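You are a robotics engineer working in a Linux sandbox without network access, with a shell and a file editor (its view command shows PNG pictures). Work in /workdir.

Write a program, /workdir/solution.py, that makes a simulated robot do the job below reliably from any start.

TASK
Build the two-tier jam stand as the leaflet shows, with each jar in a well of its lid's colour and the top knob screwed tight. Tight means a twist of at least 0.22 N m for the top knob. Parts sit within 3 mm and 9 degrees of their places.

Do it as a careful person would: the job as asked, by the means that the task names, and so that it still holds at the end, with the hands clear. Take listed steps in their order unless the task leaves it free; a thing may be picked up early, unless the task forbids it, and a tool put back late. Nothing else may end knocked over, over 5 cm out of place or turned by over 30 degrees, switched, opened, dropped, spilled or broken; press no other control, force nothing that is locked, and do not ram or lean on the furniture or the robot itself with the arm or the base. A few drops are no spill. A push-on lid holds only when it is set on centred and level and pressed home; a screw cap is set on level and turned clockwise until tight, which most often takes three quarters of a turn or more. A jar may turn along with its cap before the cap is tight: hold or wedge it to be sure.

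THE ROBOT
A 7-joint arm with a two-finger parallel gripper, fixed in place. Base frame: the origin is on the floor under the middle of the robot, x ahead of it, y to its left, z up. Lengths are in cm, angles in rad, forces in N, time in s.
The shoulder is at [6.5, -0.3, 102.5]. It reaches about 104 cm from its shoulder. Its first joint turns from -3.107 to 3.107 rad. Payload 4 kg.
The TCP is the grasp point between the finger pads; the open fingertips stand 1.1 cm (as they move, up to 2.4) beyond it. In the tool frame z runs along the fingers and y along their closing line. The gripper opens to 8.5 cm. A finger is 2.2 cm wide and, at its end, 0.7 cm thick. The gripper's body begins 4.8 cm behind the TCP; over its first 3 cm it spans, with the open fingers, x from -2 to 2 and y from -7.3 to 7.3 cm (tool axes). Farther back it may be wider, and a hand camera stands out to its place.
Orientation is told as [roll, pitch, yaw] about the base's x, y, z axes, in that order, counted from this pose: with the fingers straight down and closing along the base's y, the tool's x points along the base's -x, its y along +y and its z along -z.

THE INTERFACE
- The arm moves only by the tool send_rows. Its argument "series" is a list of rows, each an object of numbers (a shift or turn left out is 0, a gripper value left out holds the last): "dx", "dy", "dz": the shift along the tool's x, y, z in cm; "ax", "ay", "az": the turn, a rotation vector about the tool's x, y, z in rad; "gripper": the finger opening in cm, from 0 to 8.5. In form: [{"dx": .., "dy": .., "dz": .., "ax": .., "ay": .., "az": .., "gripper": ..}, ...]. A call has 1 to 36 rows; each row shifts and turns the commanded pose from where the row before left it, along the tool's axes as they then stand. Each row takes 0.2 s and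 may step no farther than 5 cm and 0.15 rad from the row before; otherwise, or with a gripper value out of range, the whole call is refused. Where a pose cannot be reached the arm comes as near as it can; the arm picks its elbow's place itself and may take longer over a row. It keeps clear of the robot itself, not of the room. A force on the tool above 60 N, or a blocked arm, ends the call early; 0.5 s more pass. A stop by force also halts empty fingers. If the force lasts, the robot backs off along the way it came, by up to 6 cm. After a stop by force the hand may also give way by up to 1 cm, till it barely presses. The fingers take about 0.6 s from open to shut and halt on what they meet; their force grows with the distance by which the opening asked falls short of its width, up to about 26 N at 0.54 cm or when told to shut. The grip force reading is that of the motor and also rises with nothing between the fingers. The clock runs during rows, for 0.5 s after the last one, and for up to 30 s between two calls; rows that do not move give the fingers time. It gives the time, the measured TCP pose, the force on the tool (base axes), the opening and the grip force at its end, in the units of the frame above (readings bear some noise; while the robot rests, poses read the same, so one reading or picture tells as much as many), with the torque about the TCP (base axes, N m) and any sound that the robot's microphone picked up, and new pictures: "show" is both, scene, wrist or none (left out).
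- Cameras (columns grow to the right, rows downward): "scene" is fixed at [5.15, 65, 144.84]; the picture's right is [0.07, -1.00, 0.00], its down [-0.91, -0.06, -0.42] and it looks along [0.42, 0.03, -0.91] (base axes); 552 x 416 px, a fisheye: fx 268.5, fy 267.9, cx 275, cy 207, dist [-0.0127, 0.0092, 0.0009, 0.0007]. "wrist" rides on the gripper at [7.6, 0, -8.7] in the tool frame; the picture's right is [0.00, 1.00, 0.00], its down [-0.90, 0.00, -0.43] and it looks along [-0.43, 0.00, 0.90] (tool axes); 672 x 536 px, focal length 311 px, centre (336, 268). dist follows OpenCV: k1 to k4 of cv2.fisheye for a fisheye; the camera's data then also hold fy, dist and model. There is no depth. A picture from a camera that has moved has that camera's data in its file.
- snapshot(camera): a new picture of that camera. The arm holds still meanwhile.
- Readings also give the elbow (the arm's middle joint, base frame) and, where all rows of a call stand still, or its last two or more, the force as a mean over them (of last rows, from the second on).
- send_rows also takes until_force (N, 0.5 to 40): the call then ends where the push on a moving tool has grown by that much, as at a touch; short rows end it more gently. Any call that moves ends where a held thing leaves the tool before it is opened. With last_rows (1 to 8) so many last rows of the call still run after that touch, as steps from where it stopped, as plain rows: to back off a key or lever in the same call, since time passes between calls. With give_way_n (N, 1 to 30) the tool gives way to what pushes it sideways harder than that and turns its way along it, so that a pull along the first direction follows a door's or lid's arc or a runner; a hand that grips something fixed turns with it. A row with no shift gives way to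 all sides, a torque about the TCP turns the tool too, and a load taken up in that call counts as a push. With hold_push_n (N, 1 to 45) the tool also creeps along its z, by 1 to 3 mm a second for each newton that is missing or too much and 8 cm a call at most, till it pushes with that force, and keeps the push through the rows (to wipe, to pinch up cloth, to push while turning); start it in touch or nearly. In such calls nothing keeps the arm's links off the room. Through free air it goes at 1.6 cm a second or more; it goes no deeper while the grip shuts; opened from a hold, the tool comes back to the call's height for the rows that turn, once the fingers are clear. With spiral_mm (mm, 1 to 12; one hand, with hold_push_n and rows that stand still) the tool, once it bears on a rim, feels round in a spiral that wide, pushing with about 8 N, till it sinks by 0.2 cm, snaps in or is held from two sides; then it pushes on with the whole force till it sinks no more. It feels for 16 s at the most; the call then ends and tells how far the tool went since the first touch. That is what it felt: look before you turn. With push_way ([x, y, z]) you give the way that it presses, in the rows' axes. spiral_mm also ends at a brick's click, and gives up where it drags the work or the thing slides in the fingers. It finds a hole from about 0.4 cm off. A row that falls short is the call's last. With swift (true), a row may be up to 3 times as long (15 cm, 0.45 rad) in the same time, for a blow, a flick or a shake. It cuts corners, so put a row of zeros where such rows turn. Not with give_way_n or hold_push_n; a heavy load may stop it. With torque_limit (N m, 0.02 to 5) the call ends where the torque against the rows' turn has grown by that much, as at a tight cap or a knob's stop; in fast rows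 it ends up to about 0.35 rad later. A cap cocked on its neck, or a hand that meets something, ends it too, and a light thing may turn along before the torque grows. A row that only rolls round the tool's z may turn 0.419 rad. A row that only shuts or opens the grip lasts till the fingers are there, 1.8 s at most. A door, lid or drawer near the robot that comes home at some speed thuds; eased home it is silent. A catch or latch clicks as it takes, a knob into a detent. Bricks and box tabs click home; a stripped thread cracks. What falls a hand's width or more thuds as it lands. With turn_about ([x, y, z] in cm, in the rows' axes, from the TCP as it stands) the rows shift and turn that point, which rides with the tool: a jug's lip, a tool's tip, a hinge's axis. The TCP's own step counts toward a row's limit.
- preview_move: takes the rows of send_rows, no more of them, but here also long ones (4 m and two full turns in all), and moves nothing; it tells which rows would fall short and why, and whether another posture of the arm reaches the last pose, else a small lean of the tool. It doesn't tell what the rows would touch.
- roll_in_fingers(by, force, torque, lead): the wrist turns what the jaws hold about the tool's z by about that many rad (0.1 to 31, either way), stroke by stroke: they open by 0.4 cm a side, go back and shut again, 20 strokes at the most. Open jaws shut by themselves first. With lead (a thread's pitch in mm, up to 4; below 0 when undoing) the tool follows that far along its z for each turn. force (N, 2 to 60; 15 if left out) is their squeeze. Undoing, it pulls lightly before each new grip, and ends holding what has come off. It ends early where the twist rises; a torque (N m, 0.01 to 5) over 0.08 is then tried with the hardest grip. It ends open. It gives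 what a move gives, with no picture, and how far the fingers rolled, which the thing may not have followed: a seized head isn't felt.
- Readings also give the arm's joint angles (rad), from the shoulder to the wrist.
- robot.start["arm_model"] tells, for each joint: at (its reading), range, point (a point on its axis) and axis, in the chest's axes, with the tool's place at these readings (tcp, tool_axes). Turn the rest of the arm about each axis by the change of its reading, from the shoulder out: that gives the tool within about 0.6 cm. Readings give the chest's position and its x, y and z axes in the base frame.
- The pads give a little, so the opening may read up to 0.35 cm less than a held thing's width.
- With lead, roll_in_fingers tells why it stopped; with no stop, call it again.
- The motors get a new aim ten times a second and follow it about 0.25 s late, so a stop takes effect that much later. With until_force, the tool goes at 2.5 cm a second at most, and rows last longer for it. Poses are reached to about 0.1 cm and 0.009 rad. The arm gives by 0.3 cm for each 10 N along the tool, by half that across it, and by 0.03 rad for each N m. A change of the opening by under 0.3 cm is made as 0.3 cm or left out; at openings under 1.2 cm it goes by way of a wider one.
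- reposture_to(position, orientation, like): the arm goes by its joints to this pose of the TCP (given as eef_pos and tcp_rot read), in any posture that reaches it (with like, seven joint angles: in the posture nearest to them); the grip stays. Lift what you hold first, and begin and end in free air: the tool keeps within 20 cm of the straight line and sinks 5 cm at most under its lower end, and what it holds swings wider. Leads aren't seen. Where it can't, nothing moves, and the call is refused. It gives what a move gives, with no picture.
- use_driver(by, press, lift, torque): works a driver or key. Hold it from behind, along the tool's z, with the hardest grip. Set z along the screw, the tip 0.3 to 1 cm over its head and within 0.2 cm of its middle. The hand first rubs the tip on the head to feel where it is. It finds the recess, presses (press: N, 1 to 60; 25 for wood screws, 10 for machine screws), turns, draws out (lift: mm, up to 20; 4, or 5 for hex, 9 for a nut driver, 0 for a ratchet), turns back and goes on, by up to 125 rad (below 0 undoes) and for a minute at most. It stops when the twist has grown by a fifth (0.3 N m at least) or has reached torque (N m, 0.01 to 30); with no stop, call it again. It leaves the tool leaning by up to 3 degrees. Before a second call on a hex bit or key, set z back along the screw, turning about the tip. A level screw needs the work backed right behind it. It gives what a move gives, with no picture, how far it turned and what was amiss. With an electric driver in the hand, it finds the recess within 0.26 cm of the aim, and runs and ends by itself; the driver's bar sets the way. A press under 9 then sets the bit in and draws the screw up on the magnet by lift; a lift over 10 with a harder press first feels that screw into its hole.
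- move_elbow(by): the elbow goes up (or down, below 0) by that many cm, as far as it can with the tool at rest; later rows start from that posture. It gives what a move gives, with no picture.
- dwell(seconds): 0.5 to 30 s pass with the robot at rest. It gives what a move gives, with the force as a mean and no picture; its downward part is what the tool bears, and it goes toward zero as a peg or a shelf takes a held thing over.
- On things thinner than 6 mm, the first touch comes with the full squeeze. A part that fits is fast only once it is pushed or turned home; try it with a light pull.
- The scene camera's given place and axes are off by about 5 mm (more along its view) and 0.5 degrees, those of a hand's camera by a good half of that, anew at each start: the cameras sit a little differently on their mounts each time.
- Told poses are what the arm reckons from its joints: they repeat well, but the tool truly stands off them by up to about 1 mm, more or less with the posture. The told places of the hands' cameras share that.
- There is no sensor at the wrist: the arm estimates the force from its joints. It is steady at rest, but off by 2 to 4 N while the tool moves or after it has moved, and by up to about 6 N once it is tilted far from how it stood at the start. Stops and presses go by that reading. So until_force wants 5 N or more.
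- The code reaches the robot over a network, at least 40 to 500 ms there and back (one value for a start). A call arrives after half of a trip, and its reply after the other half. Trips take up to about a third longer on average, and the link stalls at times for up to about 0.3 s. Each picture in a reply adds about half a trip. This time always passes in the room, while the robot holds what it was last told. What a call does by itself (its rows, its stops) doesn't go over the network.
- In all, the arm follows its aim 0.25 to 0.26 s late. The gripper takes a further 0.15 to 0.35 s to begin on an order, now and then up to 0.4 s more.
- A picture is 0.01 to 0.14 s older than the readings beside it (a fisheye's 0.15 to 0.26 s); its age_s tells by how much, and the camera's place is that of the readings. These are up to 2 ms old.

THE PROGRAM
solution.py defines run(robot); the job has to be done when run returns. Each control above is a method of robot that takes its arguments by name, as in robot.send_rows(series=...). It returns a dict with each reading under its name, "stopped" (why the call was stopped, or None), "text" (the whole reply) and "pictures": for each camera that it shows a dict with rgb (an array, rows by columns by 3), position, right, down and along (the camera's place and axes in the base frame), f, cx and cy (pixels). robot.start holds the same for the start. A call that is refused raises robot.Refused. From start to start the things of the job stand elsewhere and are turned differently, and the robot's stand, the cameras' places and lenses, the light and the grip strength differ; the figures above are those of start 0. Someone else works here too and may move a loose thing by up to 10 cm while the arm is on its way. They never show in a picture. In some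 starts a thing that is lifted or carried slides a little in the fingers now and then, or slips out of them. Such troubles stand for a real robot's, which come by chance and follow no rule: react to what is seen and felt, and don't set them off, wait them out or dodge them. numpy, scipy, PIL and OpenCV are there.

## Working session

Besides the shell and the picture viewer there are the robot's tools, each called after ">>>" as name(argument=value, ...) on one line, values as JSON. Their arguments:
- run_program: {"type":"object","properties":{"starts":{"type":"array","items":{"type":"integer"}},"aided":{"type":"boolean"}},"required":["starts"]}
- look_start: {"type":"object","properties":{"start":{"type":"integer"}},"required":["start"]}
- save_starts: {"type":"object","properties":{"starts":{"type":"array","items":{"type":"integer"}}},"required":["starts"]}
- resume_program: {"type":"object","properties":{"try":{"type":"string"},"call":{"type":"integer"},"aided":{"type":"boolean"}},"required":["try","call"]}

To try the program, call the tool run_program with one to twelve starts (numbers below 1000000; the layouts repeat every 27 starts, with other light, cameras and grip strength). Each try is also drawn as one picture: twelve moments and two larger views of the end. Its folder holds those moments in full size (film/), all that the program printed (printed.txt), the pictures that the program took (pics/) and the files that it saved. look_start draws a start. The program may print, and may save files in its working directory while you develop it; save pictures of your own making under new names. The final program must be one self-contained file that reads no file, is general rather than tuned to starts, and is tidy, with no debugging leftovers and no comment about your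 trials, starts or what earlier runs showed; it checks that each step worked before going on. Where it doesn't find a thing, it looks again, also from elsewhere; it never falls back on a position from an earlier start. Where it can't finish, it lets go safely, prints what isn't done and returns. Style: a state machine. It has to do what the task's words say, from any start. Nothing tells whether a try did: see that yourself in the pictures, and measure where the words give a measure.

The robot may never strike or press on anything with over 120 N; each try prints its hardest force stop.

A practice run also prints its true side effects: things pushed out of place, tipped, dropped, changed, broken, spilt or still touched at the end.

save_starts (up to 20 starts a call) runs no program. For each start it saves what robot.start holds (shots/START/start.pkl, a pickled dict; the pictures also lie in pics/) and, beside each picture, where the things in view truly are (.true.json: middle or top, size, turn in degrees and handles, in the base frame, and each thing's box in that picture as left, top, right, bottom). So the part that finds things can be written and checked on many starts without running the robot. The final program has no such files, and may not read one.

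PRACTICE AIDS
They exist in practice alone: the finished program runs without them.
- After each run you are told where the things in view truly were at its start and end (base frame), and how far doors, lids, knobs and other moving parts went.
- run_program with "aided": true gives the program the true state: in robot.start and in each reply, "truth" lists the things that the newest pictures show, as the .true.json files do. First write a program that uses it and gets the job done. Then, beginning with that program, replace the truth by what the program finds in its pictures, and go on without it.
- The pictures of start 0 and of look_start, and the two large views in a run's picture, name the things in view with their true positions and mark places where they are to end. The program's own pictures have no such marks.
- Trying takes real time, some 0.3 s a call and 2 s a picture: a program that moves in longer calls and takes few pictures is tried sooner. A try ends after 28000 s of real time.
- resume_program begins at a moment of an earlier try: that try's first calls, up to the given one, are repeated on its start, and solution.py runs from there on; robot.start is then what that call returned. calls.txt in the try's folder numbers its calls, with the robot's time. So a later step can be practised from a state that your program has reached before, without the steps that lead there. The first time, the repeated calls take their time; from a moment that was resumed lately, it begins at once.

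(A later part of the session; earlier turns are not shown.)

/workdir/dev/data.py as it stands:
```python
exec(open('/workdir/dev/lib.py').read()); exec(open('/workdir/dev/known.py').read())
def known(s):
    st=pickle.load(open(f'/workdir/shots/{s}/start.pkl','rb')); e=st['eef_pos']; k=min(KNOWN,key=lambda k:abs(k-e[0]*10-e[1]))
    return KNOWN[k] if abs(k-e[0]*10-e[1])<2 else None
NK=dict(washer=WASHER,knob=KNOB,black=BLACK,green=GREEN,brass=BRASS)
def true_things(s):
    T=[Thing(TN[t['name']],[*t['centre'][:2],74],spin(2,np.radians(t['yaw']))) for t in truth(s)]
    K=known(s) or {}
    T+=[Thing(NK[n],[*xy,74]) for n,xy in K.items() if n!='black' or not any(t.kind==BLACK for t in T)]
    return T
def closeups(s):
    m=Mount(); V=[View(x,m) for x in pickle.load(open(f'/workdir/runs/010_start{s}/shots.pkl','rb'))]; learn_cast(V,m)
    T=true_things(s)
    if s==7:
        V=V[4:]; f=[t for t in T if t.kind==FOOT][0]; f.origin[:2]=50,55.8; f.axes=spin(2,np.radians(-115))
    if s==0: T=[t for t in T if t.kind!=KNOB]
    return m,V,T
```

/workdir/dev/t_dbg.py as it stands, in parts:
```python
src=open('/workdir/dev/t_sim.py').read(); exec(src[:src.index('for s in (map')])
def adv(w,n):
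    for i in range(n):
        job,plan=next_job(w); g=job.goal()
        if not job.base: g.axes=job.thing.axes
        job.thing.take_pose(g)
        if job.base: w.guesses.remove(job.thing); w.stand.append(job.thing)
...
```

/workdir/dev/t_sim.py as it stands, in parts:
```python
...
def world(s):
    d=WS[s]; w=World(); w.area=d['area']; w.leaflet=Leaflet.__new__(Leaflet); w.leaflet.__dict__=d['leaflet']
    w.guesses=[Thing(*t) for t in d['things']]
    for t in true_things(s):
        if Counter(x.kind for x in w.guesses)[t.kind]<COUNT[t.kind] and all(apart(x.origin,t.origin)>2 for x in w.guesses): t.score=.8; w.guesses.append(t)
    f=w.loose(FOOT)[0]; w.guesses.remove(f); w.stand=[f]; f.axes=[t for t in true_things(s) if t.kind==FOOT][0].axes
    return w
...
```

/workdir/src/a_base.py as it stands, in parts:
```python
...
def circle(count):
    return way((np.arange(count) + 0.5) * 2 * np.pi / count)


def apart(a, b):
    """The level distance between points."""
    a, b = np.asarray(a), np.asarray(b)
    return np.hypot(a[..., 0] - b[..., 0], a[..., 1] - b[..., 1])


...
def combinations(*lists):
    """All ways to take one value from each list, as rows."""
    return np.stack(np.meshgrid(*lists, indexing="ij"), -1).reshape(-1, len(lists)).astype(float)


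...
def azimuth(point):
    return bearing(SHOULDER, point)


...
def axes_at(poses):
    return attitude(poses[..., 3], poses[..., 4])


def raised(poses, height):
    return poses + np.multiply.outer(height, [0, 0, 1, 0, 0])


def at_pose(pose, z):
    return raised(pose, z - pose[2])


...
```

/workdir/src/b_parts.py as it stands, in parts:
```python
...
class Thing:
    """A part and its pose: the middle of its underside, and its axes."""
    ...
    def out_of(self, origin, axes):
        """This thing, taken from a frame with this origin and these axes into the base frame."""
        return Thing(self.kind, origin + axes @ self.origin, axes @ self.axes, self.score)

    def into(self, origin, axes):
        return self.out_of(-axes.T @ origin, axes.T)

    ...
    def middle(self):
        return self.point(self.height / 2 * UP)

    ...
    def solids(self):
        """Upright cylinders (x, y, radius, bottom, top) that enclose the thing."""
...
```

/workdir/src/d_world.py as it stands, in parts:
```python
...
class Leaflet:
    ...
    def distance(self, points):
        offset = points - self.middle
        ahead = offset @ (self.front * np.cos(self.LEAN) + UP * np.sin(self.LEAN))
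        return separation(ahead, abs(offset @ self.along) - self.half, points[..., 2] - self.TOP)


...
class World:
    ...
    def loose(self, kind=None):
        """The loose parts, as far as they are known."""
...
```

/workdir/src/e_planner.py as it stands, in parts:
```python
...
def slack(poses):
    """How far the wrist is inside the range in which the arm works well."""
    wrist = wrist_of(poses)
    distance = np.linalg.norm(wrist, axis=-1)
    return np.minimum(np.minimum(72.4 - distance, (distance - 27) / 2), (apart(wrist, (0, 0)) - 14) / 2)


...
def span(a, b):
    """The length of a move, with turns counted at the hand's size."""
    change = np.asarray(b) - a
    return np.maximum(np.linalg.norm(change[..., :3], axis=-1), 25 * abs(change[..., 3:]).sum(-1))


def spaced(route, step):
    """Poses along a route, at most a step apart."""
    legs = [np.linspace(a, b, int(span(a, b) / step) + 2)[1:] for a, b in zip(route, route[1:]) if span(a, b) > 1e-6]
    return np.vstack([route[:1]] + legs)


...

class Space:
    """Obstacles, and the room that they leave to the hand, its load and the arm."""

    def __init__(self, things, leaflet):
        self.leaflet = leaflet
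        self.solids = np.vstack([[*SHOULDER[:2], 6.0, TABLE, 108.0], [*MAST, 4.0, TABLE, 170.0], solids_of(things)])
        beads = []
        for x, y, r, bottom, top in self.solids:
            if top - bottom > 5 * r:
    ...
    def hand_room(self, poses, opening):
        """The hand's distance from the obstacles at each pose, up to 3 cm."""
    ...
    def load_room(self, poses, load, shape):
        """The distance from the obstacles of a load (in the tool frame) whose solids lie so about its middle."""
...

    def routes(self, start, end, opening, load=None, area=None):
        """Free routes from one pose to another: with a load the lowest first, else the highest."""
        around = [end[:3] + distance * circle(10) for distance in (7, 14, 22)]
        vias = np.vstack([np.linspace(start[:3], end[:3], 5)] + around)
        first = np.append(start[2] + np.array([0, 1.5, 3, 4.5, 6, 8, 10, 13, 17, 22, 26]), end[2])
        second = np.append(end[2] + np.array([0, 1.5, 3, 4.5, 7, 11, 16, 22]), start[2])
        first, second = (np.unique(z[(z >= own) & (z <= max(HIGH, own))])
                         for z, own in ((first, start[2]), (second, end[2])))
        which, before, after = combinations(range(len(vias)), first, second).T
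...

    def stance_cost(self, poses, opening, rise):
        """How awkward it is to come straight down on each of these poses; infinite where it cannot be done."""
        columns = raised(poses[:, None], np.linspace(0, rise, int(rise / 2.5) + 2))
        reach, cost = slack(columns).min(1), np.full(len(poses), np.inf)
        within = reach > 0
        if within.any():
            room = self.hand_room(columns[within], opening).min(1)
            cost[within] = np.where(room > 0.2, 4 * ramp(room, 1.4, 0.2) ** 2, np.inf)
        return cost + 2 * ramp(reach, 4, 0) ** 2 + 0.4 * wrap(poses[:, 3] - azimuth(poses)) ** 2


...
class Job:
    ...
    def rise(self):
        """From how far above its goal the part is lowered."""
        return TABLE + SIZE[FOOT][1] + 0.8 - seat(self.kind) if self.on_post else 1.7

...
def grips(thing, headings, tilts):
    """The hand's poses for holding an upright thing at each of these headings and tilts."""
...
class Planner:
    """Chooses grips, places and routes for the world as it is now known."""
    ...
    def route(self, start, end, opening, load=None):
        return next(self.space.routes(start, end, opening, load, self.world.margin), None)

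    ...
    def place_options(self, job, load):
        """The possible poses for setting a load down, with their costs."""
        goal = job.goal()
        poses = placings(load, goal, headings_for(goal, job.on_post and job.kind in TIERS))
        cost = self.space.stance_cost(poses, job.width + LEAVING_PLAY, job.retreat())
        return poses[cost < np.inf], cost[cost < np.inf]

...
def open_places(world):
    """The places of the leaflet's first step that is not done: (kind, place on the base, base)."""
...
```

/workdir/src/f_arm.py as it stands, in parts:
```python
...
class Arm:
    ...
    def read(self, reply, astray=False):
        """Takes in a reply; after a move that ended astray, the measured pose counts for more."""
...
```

```bash
cd /workdir && python - <<'EOF'
p='/workdir/src/e_planner.py'; s=open(p).read()
a=s.index('    def routes(self, start'); b=s.index('    def stance_cost')
s=s[:a]+'''    def route(self, start, end, opening, load=None, area=None):
        """A free route from one pose to another, low with a load and else high, or None."""
        ends = np.array([start, end])
        tests = [(lambda poses: self.hand_room(poses, opening))]
        if load:
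            carried = load.out_of(start[:3], axes_at(start))
            shape = carried.solids()[:, 2:] - carried.middle[2] * np.array([0, 1, 1])
            if abs(end[4] - start[4]) > 0.3:
                shape = np.hypot(load.radius, load.height / 2) * np.array([[1, -1, 1]])
            tests.insert(0, lambda poses: self.load_room(poses, load, shape))
        needs = [np.maximum(room(ends), 0) * 0.8 - 0.05 for room in tests]

        def is_free(leg):
            path = spaced(leg, 1.5)
            away = 0.2 * span(path[:, None], ends)
            return slack(path).min() > min(0, *slack(ends)) - 0.3 and all(
                (room(path) >= np.minimum((need + away).min(1), 1.3)).all() for room, need in zip(tests, needs))

        routes = route_options(start, end, bool(load), area)
        legs = np.stack([routes[:, :-1], routes[:, 1:]], 2)
        _, first, names = np.unique(legs.reshape(-1, 10).round(3), axis=0, return_index=True, return_inverse=True)
        legs, names = legs.reshape(-1, 2, 5)[first], names.reshape(len(routes), -1)
        free = np.full(len(legs), np.nan)
        for _ in range(400):
            left = np.flatnonzero((free[names] != 0).all(1))
            if not len(left):
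                break
            untested = [name for name in names[left[0], [0, 4, 3, 1, 2]] if np.isnan(free[name])]
            if not untested:
                return routes[left[0]]
            free[untested[0]] = is_free(legs[untested[0]])
        return None

'''+s[b:]
s=s.replace('''class Space:''','''def route_options(start, end, low, area):
    """Routes that rise, go to a point on the way, change their height, go on and sink; the best first."""
    vias = np.vstack([np.linspace(start[:3], end[:3], 5)] + [end[:3] + r * circle(10) for r in (7, 14, 22)])
    rises = np.array([0, 1.5, 3, 4.5, 6, 8, 10, 13, 17, 22, 26])
    heights = [np.append(own + rises, other) for own, other in ((start[2], end[2]), (end[2], start[2]))]
    heights = [np.unique(z[(z >= z[0]) & (z <= max(HIGH, start[2], end[2]))]) for z in heights]
    which, before, after = combinations(range(len(vias)), *heights).T
    which = which.astype(int)
    share = (apart(start, vias) + 0.01) / (apart(start, vias) + apart(vias, end) + 0.02)
    via = np.hstack([vias, start[3:] + np.outer(share, end[3:] - start[3:])])[which]
    routes = np.stack(np.broadcast_arrays(start, start, via, via, end, end), 1)
    routes[:, 1:3, 2], routes[:, 3:5, 2] = before[:, None], after[:, None]
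    lengths, levels = span(routes[:, :-1], routes[:, 1:]), (routes[:, :-1, 2] + routes[:, 1:, 2]) / 2
    cost = (lengths * (1 + (0.25 * (levels - TABLE) if low else 0.05 * abs(HIGH - levels)))).sum(1)
    if low:
        cost += 25 * np.maximum(4 - area(vias), 0)[which] * (which >= 5)
    routes = routes[np.argsort(cost)]
    return routes[slack(routes).min(1) > min(0, slack(start), slack(end)) - 0.3]


class Space:''')
s=s.replace("return next(self.space.routes(start, end, opening, load, self.world.margin), None)","return self.space.route(start, end, opening, load, self.world.margin)")
open(p,'w').write(s)
p='/workdir/dev/t_sim.py'; s=open(p).read()
s=s.replace("w.guesses=[Thing(*t) for t in d['things']]","w.guesses=[Thing(*t) for t in d['things'] if w.leaflet.distance(t[1])>1]")
open(p,'w').write(s)
EOF
(timeout 550 python dev/t_sim.py 10 13 15 19 2 7 > /tmp/a.txt 2>&1 &) ; timeout 550 python dev/t_sim.py 1 12 20 21 25 4; sleep 15; cat /tmp/a.txt
```

```text
1 foot r 54 missing {}
   *sma(r69 h0.6 t0.30 1s) bla(r31 h-1.3 t0.93 2s) lar(r61 h-0.3 t0.93 1s) red(r39 h0.0 t0.15 0s) ora(r56 h1.1 t0.45 0s) ora(r55 h0.0 t0.00 0s) red(r38 h0.0 t0.00 1s) red(r79 h0.0 t0.45 5s) ora(r54 h0.0 t0.30 0s) ora(r80 h0.3 t0.45 2s) red(r63 h-0.3 t0.15 0s) bra(r50 h0.5 t0.60 1s) sma(r68 h0.8 t0.60 0s) pur(r59 h0.8 t0.15 0s) pur(r47 h-0.5 t0.15 0s) pur(r50 h-0.3 t0.00 0s) pur(r65 h0.0 t0.30 0s) gre(r35 h-0.3 t0.00 0s) was(r45 h0.0 t0.30 0s) top(r43 h0.0 t0.00 0s) 17
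12 foot r 65 missing {}
   *red(r56 h-0.0 t0.30 0s) *bra(r49 h0.0 t0.30 0s) *foo(r65 h-0.5 t0.30 2s) bla(r78 h0.8 t0.93 2s) *gre(r70 h0.0 t0.30 3s) *red(r56 h0.0 t0.30 4s) *red(r60 h0.0 t0.30 2s) *red(r56 h0.0 t0.30 4s) *red(r60 h0.0 t0.30 2s) *red(r56 h0.0 t0.30 4s) *red(r60 h0.0 t0.30 2s) *red(r56 h0.0 t0.30 6s) *red(r60 h0.0 t0.30 2s) *red(r56 h0.0 t0.30 4s) *red(r60 h0.0 t0.30 2s) *red(r56 h0.0 t0.30 4s) *red(r60 h0.0 t0.30 3s) *red(r56 h0.0 t0.30 4s) *red(r60 h0.0 t0.30 2s) *red(r56 h0.0 t0.30 4s) *red(r60 h0.0 t0.30 2s) *red(r56 h0.0 t0.30 3s) *red(r60 h0.0 t0.30 2s) *red(r56 h0.0 t0.30 4s) *red(r60 h0.0 t0.30 2s) *red(r56 h0.0 t0.30 3s) *red(r60 h0.0 t0.30 2s) *red(r56 h0.0 t0.30 3s) *red(r60 h0.0 t0.30 2s) *red(r56 h0.0 t0.30 5s) *red(r60 h0.0 t0.30 3s) *red(r56 h0.0 t0.30 4s) 89
20 foot r 54 missing {}
   *bra(r59 h0.0 t0.30 0s) *red(r66 h0.0 t0.15 0s) *gre(r50 h0.0 t0.30 0s) bla(r56 h-0.8 t0.93 1s) lar(r59 h-0.6 t0.93 1s) red(r42 h0.5 t0.00 0s) ora(r44 h0.0 t0.15 0s) ora(r70 h0.3 t0.30 0s) red(r51 h-1.1 t0.15 0s) red(r62 h0.0 t0.30 0s) ora(r49 h0.0 t0.30 0s) ora(r63 h0.0 t0.30 0s) red(r59 h-0.5 t0.15 0s) bra(r55 h0.0 t0.60 0s) sma(r66 h0.3 t0.60 0s) pur(r36 h-0.5 t0.00 0s) pur(r71 h-0.5 t0.30 1s) pur(r55 h-0.3 t0.00 0s) pur(r72 h0.3 t0.30 3s) gre(r50 h-0.5 t0.60 0s) was(r66 h0.0 t0.30 0s) top(r40 h0.0 t0.00 0s) 11
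21 foot r 62 missing {'green sleeve': 1}
   *ora(r46 h0.3 t0.00 0s) *foo(r62 h0.6 t0.30 1s) bla(r73 h-0.3 t0.93 1s) lar(r67 h-0.7 t0.93 1s) ora(r57 h-0.0 t0.15 0s) red(r66 h0.5 t0.15 1s) red(r40 h1.1 t0.45 1s) ora(r74 h0.0 t0.60 1s) ora(r41 h-0.3 t0.15 0s) red(r54 h0.0 t0.30 0s) ora(r41 h0.0 t0.15 0s) red(r66 h-0.3 t0.15 0s) bra(r45 h-0.8 t0.60 0s) sma(r73 h0.3 t0.60 0s) pur(r44 h0.3 t0.30 0s) pur(r48 h0.0 t0.00 0s) pur(r56 h-0.3 t0.30 0s) pur(r56 h0.0 t0.30 0s) STUCK green sleeve[] 9
25 foot r 46 missing {}
   *bra(r34 h0.5 t0.00 0s) *gre(r58 h0.0 t0.30 0s) bla(r43 h-1.1 t0.93 2s) lar(r67 h1.0 t0.93 1s) ora(r29 h0.0 t-0.15 0s) red(r61 h0.0 t0.00 0s) red(r64 h-0.3 t0.45 2s) ora(r67 h-0.0 t0.30 0s) ora(r63 h-0.0 t0.15 1s) red(r40 h0.0 t0.15 0s) red(r52 h0.0 t0.00 1s) ora(r72 h0.0 t0.30 2s) bra(r49 h0.5 t0.60 0s) sma(r63 h0.2 t0.60 0s) pur(r68 h0.0 t0.15 0s) pur(r35 h0.0 t0.00 0s) pur(r46 h0.3 t0.30 0s) pur(r55 h0.0 t0.30 0s) gre(r49 h0.5 t0.60 0s) was(r47 h0.0 t0.30 0s) top(r35 h2.1 t0.00 0s) 14
4 foot r 67 missing {}
   *red(r54 h0.0 t0.30 0s) *foo(r67 h-0.1 t0.30 1s) bla(r54 h-0.8 t0.93 1s) lar(r70 h-0.8 t0.93 1s) red(r63 h-1.1 t0.15 0s) ora(r51 h-0.3 t0.00 0s) ora(r41 h0.0 t0.00 0s) red(r60 h0.0 t0.30 0s) red(r53 h0.0 t0.30 0s) ora(r67 h0.0 t0.30 0s) ora(r77 h0.3 t0.45 1s) red(r54 h0.3 t0.00 0s) bra(r43 h1.1 t0.60 1s) sma(r68 h0.3 t0.60 0s) pur(r47 h-0.0 t0.30 0s) pur(r47 h0.3 t0.00 0s) pur(r74 h0.5 t0.30 0s) pur(r53 h-0.0 t0.30 0s) gre(r49 h0.3 t0.45 0s) was(r72 h0.0 t0.30 0s) top(r43 h0.3 t0.00 0s) 8
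10 foot r 46 missing {}
   *top(r57 h0.0 t0.30 1s) *pur(r42 h-0.5 t0.15 1s) bla(r53 h-0.8 t0.93 2s) lar(r75 h1.0 t0.93 2s) red(r51 h-0.8 t0.00 0s) ora(r37 h-0.3 t0.00 0s) ora(r44 h0.8 t0.00 0s) red(r63 h-0.3 t0.30 2s) red(r44 h0.0 t0.30 0s) ora(r51 h0.0 t0.15 0s) ora(r77 h-0.3 t0.30 5s) red(r63 h0.5 t0.15 1s) bra(r59 h0.0 t0.60 0s) sma(r67 h0.1 t0.45 0s) pur(r50 h0.8 t0.00 0s) pur(r58 h0.5 t0.15 2s) pur(r42 h0.5 t0.15 0s) pur(r48 h0.0 t0.15 0s) gre(r58 h0.0 t0.00 0s) was(r65 h0.0 t0.30 0s) top(r52 h0.0 t0.00 0s) 19
13 foot r 65 missing {}
   *top(r54 h0.0 t0.30 0s) *foo(r65 h-0.2 t0.30 1s) bla(r62 h-0.3 t0.93 1s) lar(r68 h-0.7 t0.93 1s) red(r79 h0.5 t0.60 0s) ora(r46 h0.5 t0.15 0s) ora(r59 h0.3 t0.30 0s) red(r58 h0.0 t0.00 1s) red(r79 h0.0 t0.60 1s) ora(r65 h-0.0 t0.30 0s) ora(r71 h-0.3 t0.30 0s) red(r66 h0.3 t0.15 0s) bra(r55 h0.5 t0.60 0s) sma(r75 h0.5 t0.60 0s) pur(r68 h-1.1 t0.15 1s) pur(r51 h0.3 t0.15 0s) pur(r48 h0.3 t0.15 0s) pur(r75 h-0.0 t0.45 0s) gre(r54 h0.3 t0.60 0s) was(r46 h0.0 t0.30 0s) top(r49 h0.0 t0.00 0s) 11
15 foot r 64 missing {}
   *pur(r69 h0.0 t0.30 0s) bla(r48 h-1.1 t0.93 1s) lar(r60 h0.2 t0.93 1s) red(r46 h-0.3 t0.15 1s) ora(r36 h1.3 t0.45 0s) ora(r58 h-0.3 t0.45 2s) red(r40 h0.0 t0.00 0s) red(r40 h0.0 t0.15 0s) ora(r85 h-0.3 t0.75 1s) ora(r80 h-0.3 t0.45 0s) red(r61 h-0.3 t0.15 0s) bra(r35 h1.3 t0.60 0s) sma(r69 h0.5 t0.60 0s) pur(r57 h0.5 t0.15 0s) pur(r53 h-0.3 t0.15 0s) pur(r50 h-0.3 t0.15 0s) pur(r76 h0.0 t0.45 0s) gre(r35 h-0.3 t0.00 0s) was(r44 h0.0 t0.30 0s) *top(r50 h0.0 t0.30 1s) top(r56 h0.0 t0.00 0s) 11
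19 foot r 54 missing {'top knob': 1}
   *gre(r58 h0.0 t0.15 1s) *red(r53 h0.0 t0.30 0s) *red(r68 h0.0 t0.30 0s) bla(r35 h-1.3 t0.93 1s) lar(r60 h-0.6 t0.93 1s) red(r66 h0.3 t0.15 1s) ora(r40 h-0.3 t-0.15 1s) ora(r60 h0.0 t0.00 0s) red(r56 h0.0 t0.45 1s) red(r61 h0.0 t0.30 0s) ora(r47 h0.0 t0.30 0s) ora(r81 h0.0 t0.45 1s) red(r70 h0.3 t0.15 0s) bra(r70 h-0.3 t0.60 1s) sma(r69 h0.5 t0.60 0s) pur(r42 h0.3 t0.15 0s) pur(r69 h0.0 t0.30 2s) pur(r49 h0.5 t0.30 0s) pur(r55 h0.0 t0.15 0s) gre(r56 h-0.3 t0.60 0s) was(r55 h0.0 t0.30 0s) STUCK top knob[] 13
2 foot r 66 missing {}
   *pur(r49 h0.5 t0.00 0s) *red(r51 h-0.3 t0.30 1s) *foo(r66 h-0.2 t0.30 1s) bla(r63 h-0.8 t0.93 1s) lar(r89 h0.7 t1.05 1s) red(r65 h0.0 t0.15 0s) ora(r43 h0.5 t0.15 0s) ora(r47 h0.0 t0.00 0s) red(r35 h0.0 t0.00 0s) red(r34 h0.0 t0.00 0s) ora(r43 h-0.0 t0.15 0s) ora(r65 h0.0 t0.30 0s) red(r46 h0.3 t0.00 0s) bra(r53 h-0.0 t0.60 0s) sma(r58 h-0.3 t0.60 0s) pur(r45 h0.0 t0.15 0s) pur(r43 h0.3 t0.15 0s) pur(r53 h0.3 t0.00 0s) pur(r52 h0.0 t0.30 0s) gre(r56 h-0.5 t0.75 1s) was(r57 h0.0 t0.30 0s) top(r33 h0.0 t0.00 0s) 10
7 foot r 72 missing {}
   *bra(r60 h0.0 t0.30 0s) *red(r58 h-0.3 t0.15 0s) *pur(r53 h0.0 t0.30 0s) *foo(r72 h0.3 t0.30 1s) bla(r58 h-0.5 t0.93 1s) lar(r79 h-0.2 t0.93 1s) ora(r55 h0.0 t0.15 0s) red(r56 h0.8 t0.15 0s) ora(r72 h-0.3 t0.60 2s) red(r56 h0.0 t0.00 0s) red(r61 h0.0 t0.30 0s) ora(r62 h0.0 t0.30 0s) red(r71 h0.3 t0.30 1s) ora(r92 h0.0 t1.05 2s) bra(r50 h-0.5 t0.60 0s) sma(r88 h0.0 t0.75 0s) pur(r49 h0.0 t0.15 0s) pur(r65 h-0.3 t0.15 0s) pur(r71 h-0.3 t0.30 0s) pur(r67 h0.0 t0.30 0s) gre(r63 h-0.3 t0.60 0s) was(r67 h0.0 t0.30 0s) top(r57 h0.0 t0.00 0s) 12
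```

```bash
cd /workdir && sed -i 's/away = 0.2 \* span(path\[:, None\], ends)/away = 0.2 * apart(path[:, None], ends)/' src/e_planner.py && timeout 550 python dev/t_sim.py 12 10
```

```text
12 foot r 65 missing {}
   *red(r56 h-0.0 t0.30 0s) *bra(r49 h0.0 t0.30 0s) *foo(r65 h-0.5 t0.30 1s) bla(r78 h0.8 t0.93 1s) *gre(r70 h0.0 t0.30 2s) *red(r56 h0.0 t0.30 3s) *red(r60 h0.0 t0.30 2s) *red(r56 h0.0 t0.30 3s) *red(r60 h0.0 t0.30 2s) *red(r56 h0.0 t0.30 3s) *red(r60 h0.0 t0.30 1s) *red(r56 h0.0 t0.30 3s) *red(r60 h0.0 t0.30 1s) *red(r56 h0.0 t0.30 3s) *red(r60 h0.0 t0.30 1s) *red(r56 h0.0 t0.30 3s) *red(r60 h0.0 t0.30 1s) *red(r56 h0.0 t0.30 3s) *red(r60 h0.0 t0.30 1s) *red(r56 h0.0 t0.30 3s) *red(r60 h0.0 t0.30 1s) *red(r56 h0.0 t0.30 3s) *red(r60 h0.0 t0.30 1s) *red(r56 h0.0 t0.30 3s) *red(r60 h0.0 t0.30 1s) *red(r56 h0.0 t0.30 3s) *red(r60 h0.0 t0.30 1s) *red(r56 h0.0 t0.30 3s) *red(r60 h0.0 t0.30 1s) *red(r56 h0.0 t0.30 3s) *red(r60 h0.0 t0.30 1s) *red(r56 h0.0 t0.30 3s) 64
10 foot r 46 missing {}
   *top(r57 h0.0 t0.30 0s) *pur(r42 h-0.5 t0.15 0s) bla(r53 h-0.8 t0.93 1s) lar(r75 h1.0 t0.93 1s) red(r51 h-0.8 t0.00 0s) ora(r37 h-0.3 t0.00 0s) ora(r44 h0.8 t0.00 0s) red(r63 h0.0 t0.30 0s) red(r44 h0.0 t0.30 0s) ora(r51 h0.0 t0.15 0s) ora(r77 h-0.3 t0.30 3s) red(r63 h0.5 t0.15 0s) bra(r59 h0.0 t0.60 0s) sma(r67 h0.1 t0.45 0s) pur(r50 h0.8 t0.00 0s) pur(r58 h0.5 t0.15 1s) pur(r42 h0.5 t0.15 0s) pur(r48 h0.0 t0.15 0s) gre(r58 h0.0 t0.00 0s) was(r65 h0.0 t0.30 0s) top(r52 h0.0 t0.00 0s) 11
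```

```bash
cd /workdir && cat > /tmp/t.py <<'EOF'
__name__='x'
exec(open('/workdir/dev/t_dbg.py').read())
w=world(12); adv(w,4); k,p,b=open_places(w)[0]; job=Job(w.loose(k)[0],p,b); P=Planner(w,job.thing)
g=grips(job.thing,[azimuth(job.thing.origin)-.8],[.93])[0]; load=job.thing.into(g[:3],axes_at(g)); po,pc=P.place_options(job,load)
for pl in po:
    st=raised(g,1.); en=raised(pl,job.rise())
    path=spaced(np.array([st,at_pose(st,en[2]+1.5),raised(en,1.5),en]),3)
    c=load.out_of(st[:3],axes_at(st)); shape=c.solids()[:,2:]-c.middle[2]*np.array([0,1,1])
    print(np.column_stack([path,slack(path),P.space.hand_room(path,2.5),P.space.load_room(path,load,shape)]).round(1))
print(w.leaflet.__dict__)
EOF
python /tmp/t.py
```

```text
[[ 6.120e+01  5.560e+01  7.840e+01 -0.000e+00  9.000e-01  8.300e+00
   3.000e+00 -2.300e+00]
 [ 6.120e+01  5.560e+01  8.110e+01 -0.000e+00  9.000e-01  8.500e+00
   3.000e+00  1.000e-01]
 [ 6.120e+01  5.560e+01  8.390e+01 -0.000e+00  9.000e-01  8.600e+00
   3.000e+00  2.900e+00]
 [ 6.120e+01  5.560e+01  8.660e+01 -0.000e+00  9.000e-01  8.500e+00
   3.000e+00  3.000e+00]
 [ 6.120e+01  5.560e+01  8.930e+01 -0.000e+00  9.000e-01  8.300e+00
   3.000e+00  3.000e+00]
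 [ 6.120e+01  5.560e+01  9.210e+01 -0.000e+00  9.000e-01  8.100e+00
   3.000e+00  3.000e+00]
 [ 6.120e+01  5.560e+01  9.480e+01 -0.000e+00  9.000e-01  7.600e+00
   3.000e+00  3.000e+00]
 [ 6.120e+01  5.560e+01  9.760e+01 -0.000e+00  9.000e-01  7.100e+00
   3.000e+00  3.000e+00]
 [ 6.120e+01  5.560e+01  1.003e+02 -0.000e+00  9.000e-01  6.500e+00
   3.000e+00  3.000e+00]
 [ 6.080e+01  5.290e+01  1.003e+02 -0.000e+00  9.000e-01  8.800e+00
   3.000e+00  3.000e+00]
 [ 6.050e+01  5.010e+01  1.003e+02 -0.000e+00  9.000e-01  1.110e+01
   3.000e+00  3.000e+00]
 [ 6.010e+01  4.740e+01  1.003e+02 -0.000e+00  9.000e-01  1.340e+01
   3.000e+00  3.000e+00]
 [ 5.970e+01  4.460e+01  1.003e+02 -1.000e-01  9.000e-01  1.490e+01
   3.000e+00  2.900e+00]
 [ 5.940e+01  4.190e+01  1.003e+02 -1.000e-01  9.000e-01  1.380e+01
   3.000e+00  2.300e+00]
 [ 5.900e+01  3.910e+01  1.003e+02 -1.000e-01  9.000e-01  1.270e+01
   3.000e+00  2.300e+00]
 [ 5.860e+01  3.630e+01  1.003e+02 -1.000e-01  9.000e-01  1.160e+01
   3.000e+00  2.300e+00]
 [ 5.830e+01  3.360e+01  1.003e+02 -1.000e-01  9.000e-01  1.060e+01
   3.000e+00  2.300e+00]
 [ 5.790e+01  3.080e+01  1.003e+02 -1.000e-01  9.000e-01  9.600e+00
   3.000e+00  2.300e+00]
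 [ 5.790e+01  3.080e+01  9.880e+01 -1.000e-01  9.000e-01  9.300e+00
   1.900e+00  8.000e-01]]
[[ 6.120e+01  5.560e+01  7.840e+01 -0.000e+00  9.000e-01  8.300e+00
   3.000e+00 -2.300e+00]
 [ 6.120e+01  5.560e+01  8.110e+01 -0.000e+00  9.000e-01  8.500e+00
   3.000e+00  1.000e-01]
 [ 6.120e+01  5.560e+01  8.390e+01 -0.000e+00  9.000e-01  8.600e+00
   3.000e+00  2.900e+00]
 [ 6.120e+01  5.560e+01  8.660e+01 -0.000e+00  9.000e-01  8.500e+00
   3.000e+00  3.000e+00]
 [ 6.120e+01  5.560e+01  8.930e+01 -0.000e+00  9.000e-01  8.300e+00
   3.000e+00  3.000e+00]
 [ 6.120e+01  5.560e+01  9.210e+01 -0.000e+00  9.000e-01  8.100e+00
   3.000e+00  3.000e+00]
 [ 6.120e+01  5.560e+01  9.480e+01 -0.000e+00  9.000e-01  7.600e+00
   3.000e+00  3.000e+00]
 [ 6.120e+01  5.560e+01  9.760e+01 -0.000e+00  9.000e-01  7.100e+00
   3.000e+00  3.000e+00]
 [ 6.120e+01  5.560e+01  1.003e+02 -0.000e+00  9.000e-01  6.500e+00
   3.000e+00  3.000e+00]
 [ 6.100e+01  5.360e+01  1.003e+02  1.000e-01  9.000e-01  1.060e+01
   3.000e+00  3.000e+00]
 [ 6.080e+01  5.160e+01  1.003e+02  2.000e-01  9.000e-01  1.440e+01
   3.000e+00  3.000e+00]
 [ 6.070e+01  4.960e+01  1.003e+02  3.000e-01  9.000e-01  1.380e+01
   3.000e+00  3.000e+00]
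 [ 6.050e+01  4.760e+01  1.003e+02  4.000e-01  9.000e-01  1.230e+01
   3.000e+00  3.000e+00]
 [ 6.030e+01  4.560e+01  1.003e+02  6.000e-01  9.000e-01  1.120e+01
   3.000e+00  3.000e+00]
 [ 6.010e+01  4.360e+01  1.003e+02  7.000e-01  9.000e-01  1.030e+01
   3.000e+00  2.800e+00]
 [ 5.990e+01  4.160e+01  1.003e+02  8.000e-01  9.000e-01  9.800e+00
   3.000e+00  2.300e+00]
 [ 5.980e+01  3.970e+01  1.003e+02  9.000e-01  9.000e-01  9.600e+00
   3.000e+00  2.300e+00]
 [ 5.960e+01  3.770e+01  1.003e+02  1.000e+00  9.000e-01  9.800e+00
   3.000e+00  2.300e+00]
 [ 5.940e+01  3.570e+01  1.003e+02  1.100e+00  9.000e-01  1.030e+01
   3.000e+00  2.300e+00]
 [ 5.920e+01  3.370e+01  1.003e+02  1.200e+00  9.000e-01  1.100e+01
   3.000e+00  2.300e+00]
 [ 5.900e+01  3.170e+01  1.003e+02  1.400e+00  9.000e-01  1.200e+01
   3.000e+00  2.300e+00]
 [ 5.890e+01  2.970e+01  1.003e+02  1.500e+00  9.000e-01  1.300e+01
   3.000e+00  2.300e+00]
 [ 5.890e+01  2.970e+01  9.880e+01  1.500e+00  9.000e-01  1.280e+01
   1.900e+00  8.000e-01]]
{'middle': array([77.5, 26.5, 74. ]), 'along': array([0., 1., 0.]), 'half': np.float32(22.0), 'front': array([-1.,  0.,  0.])}
```

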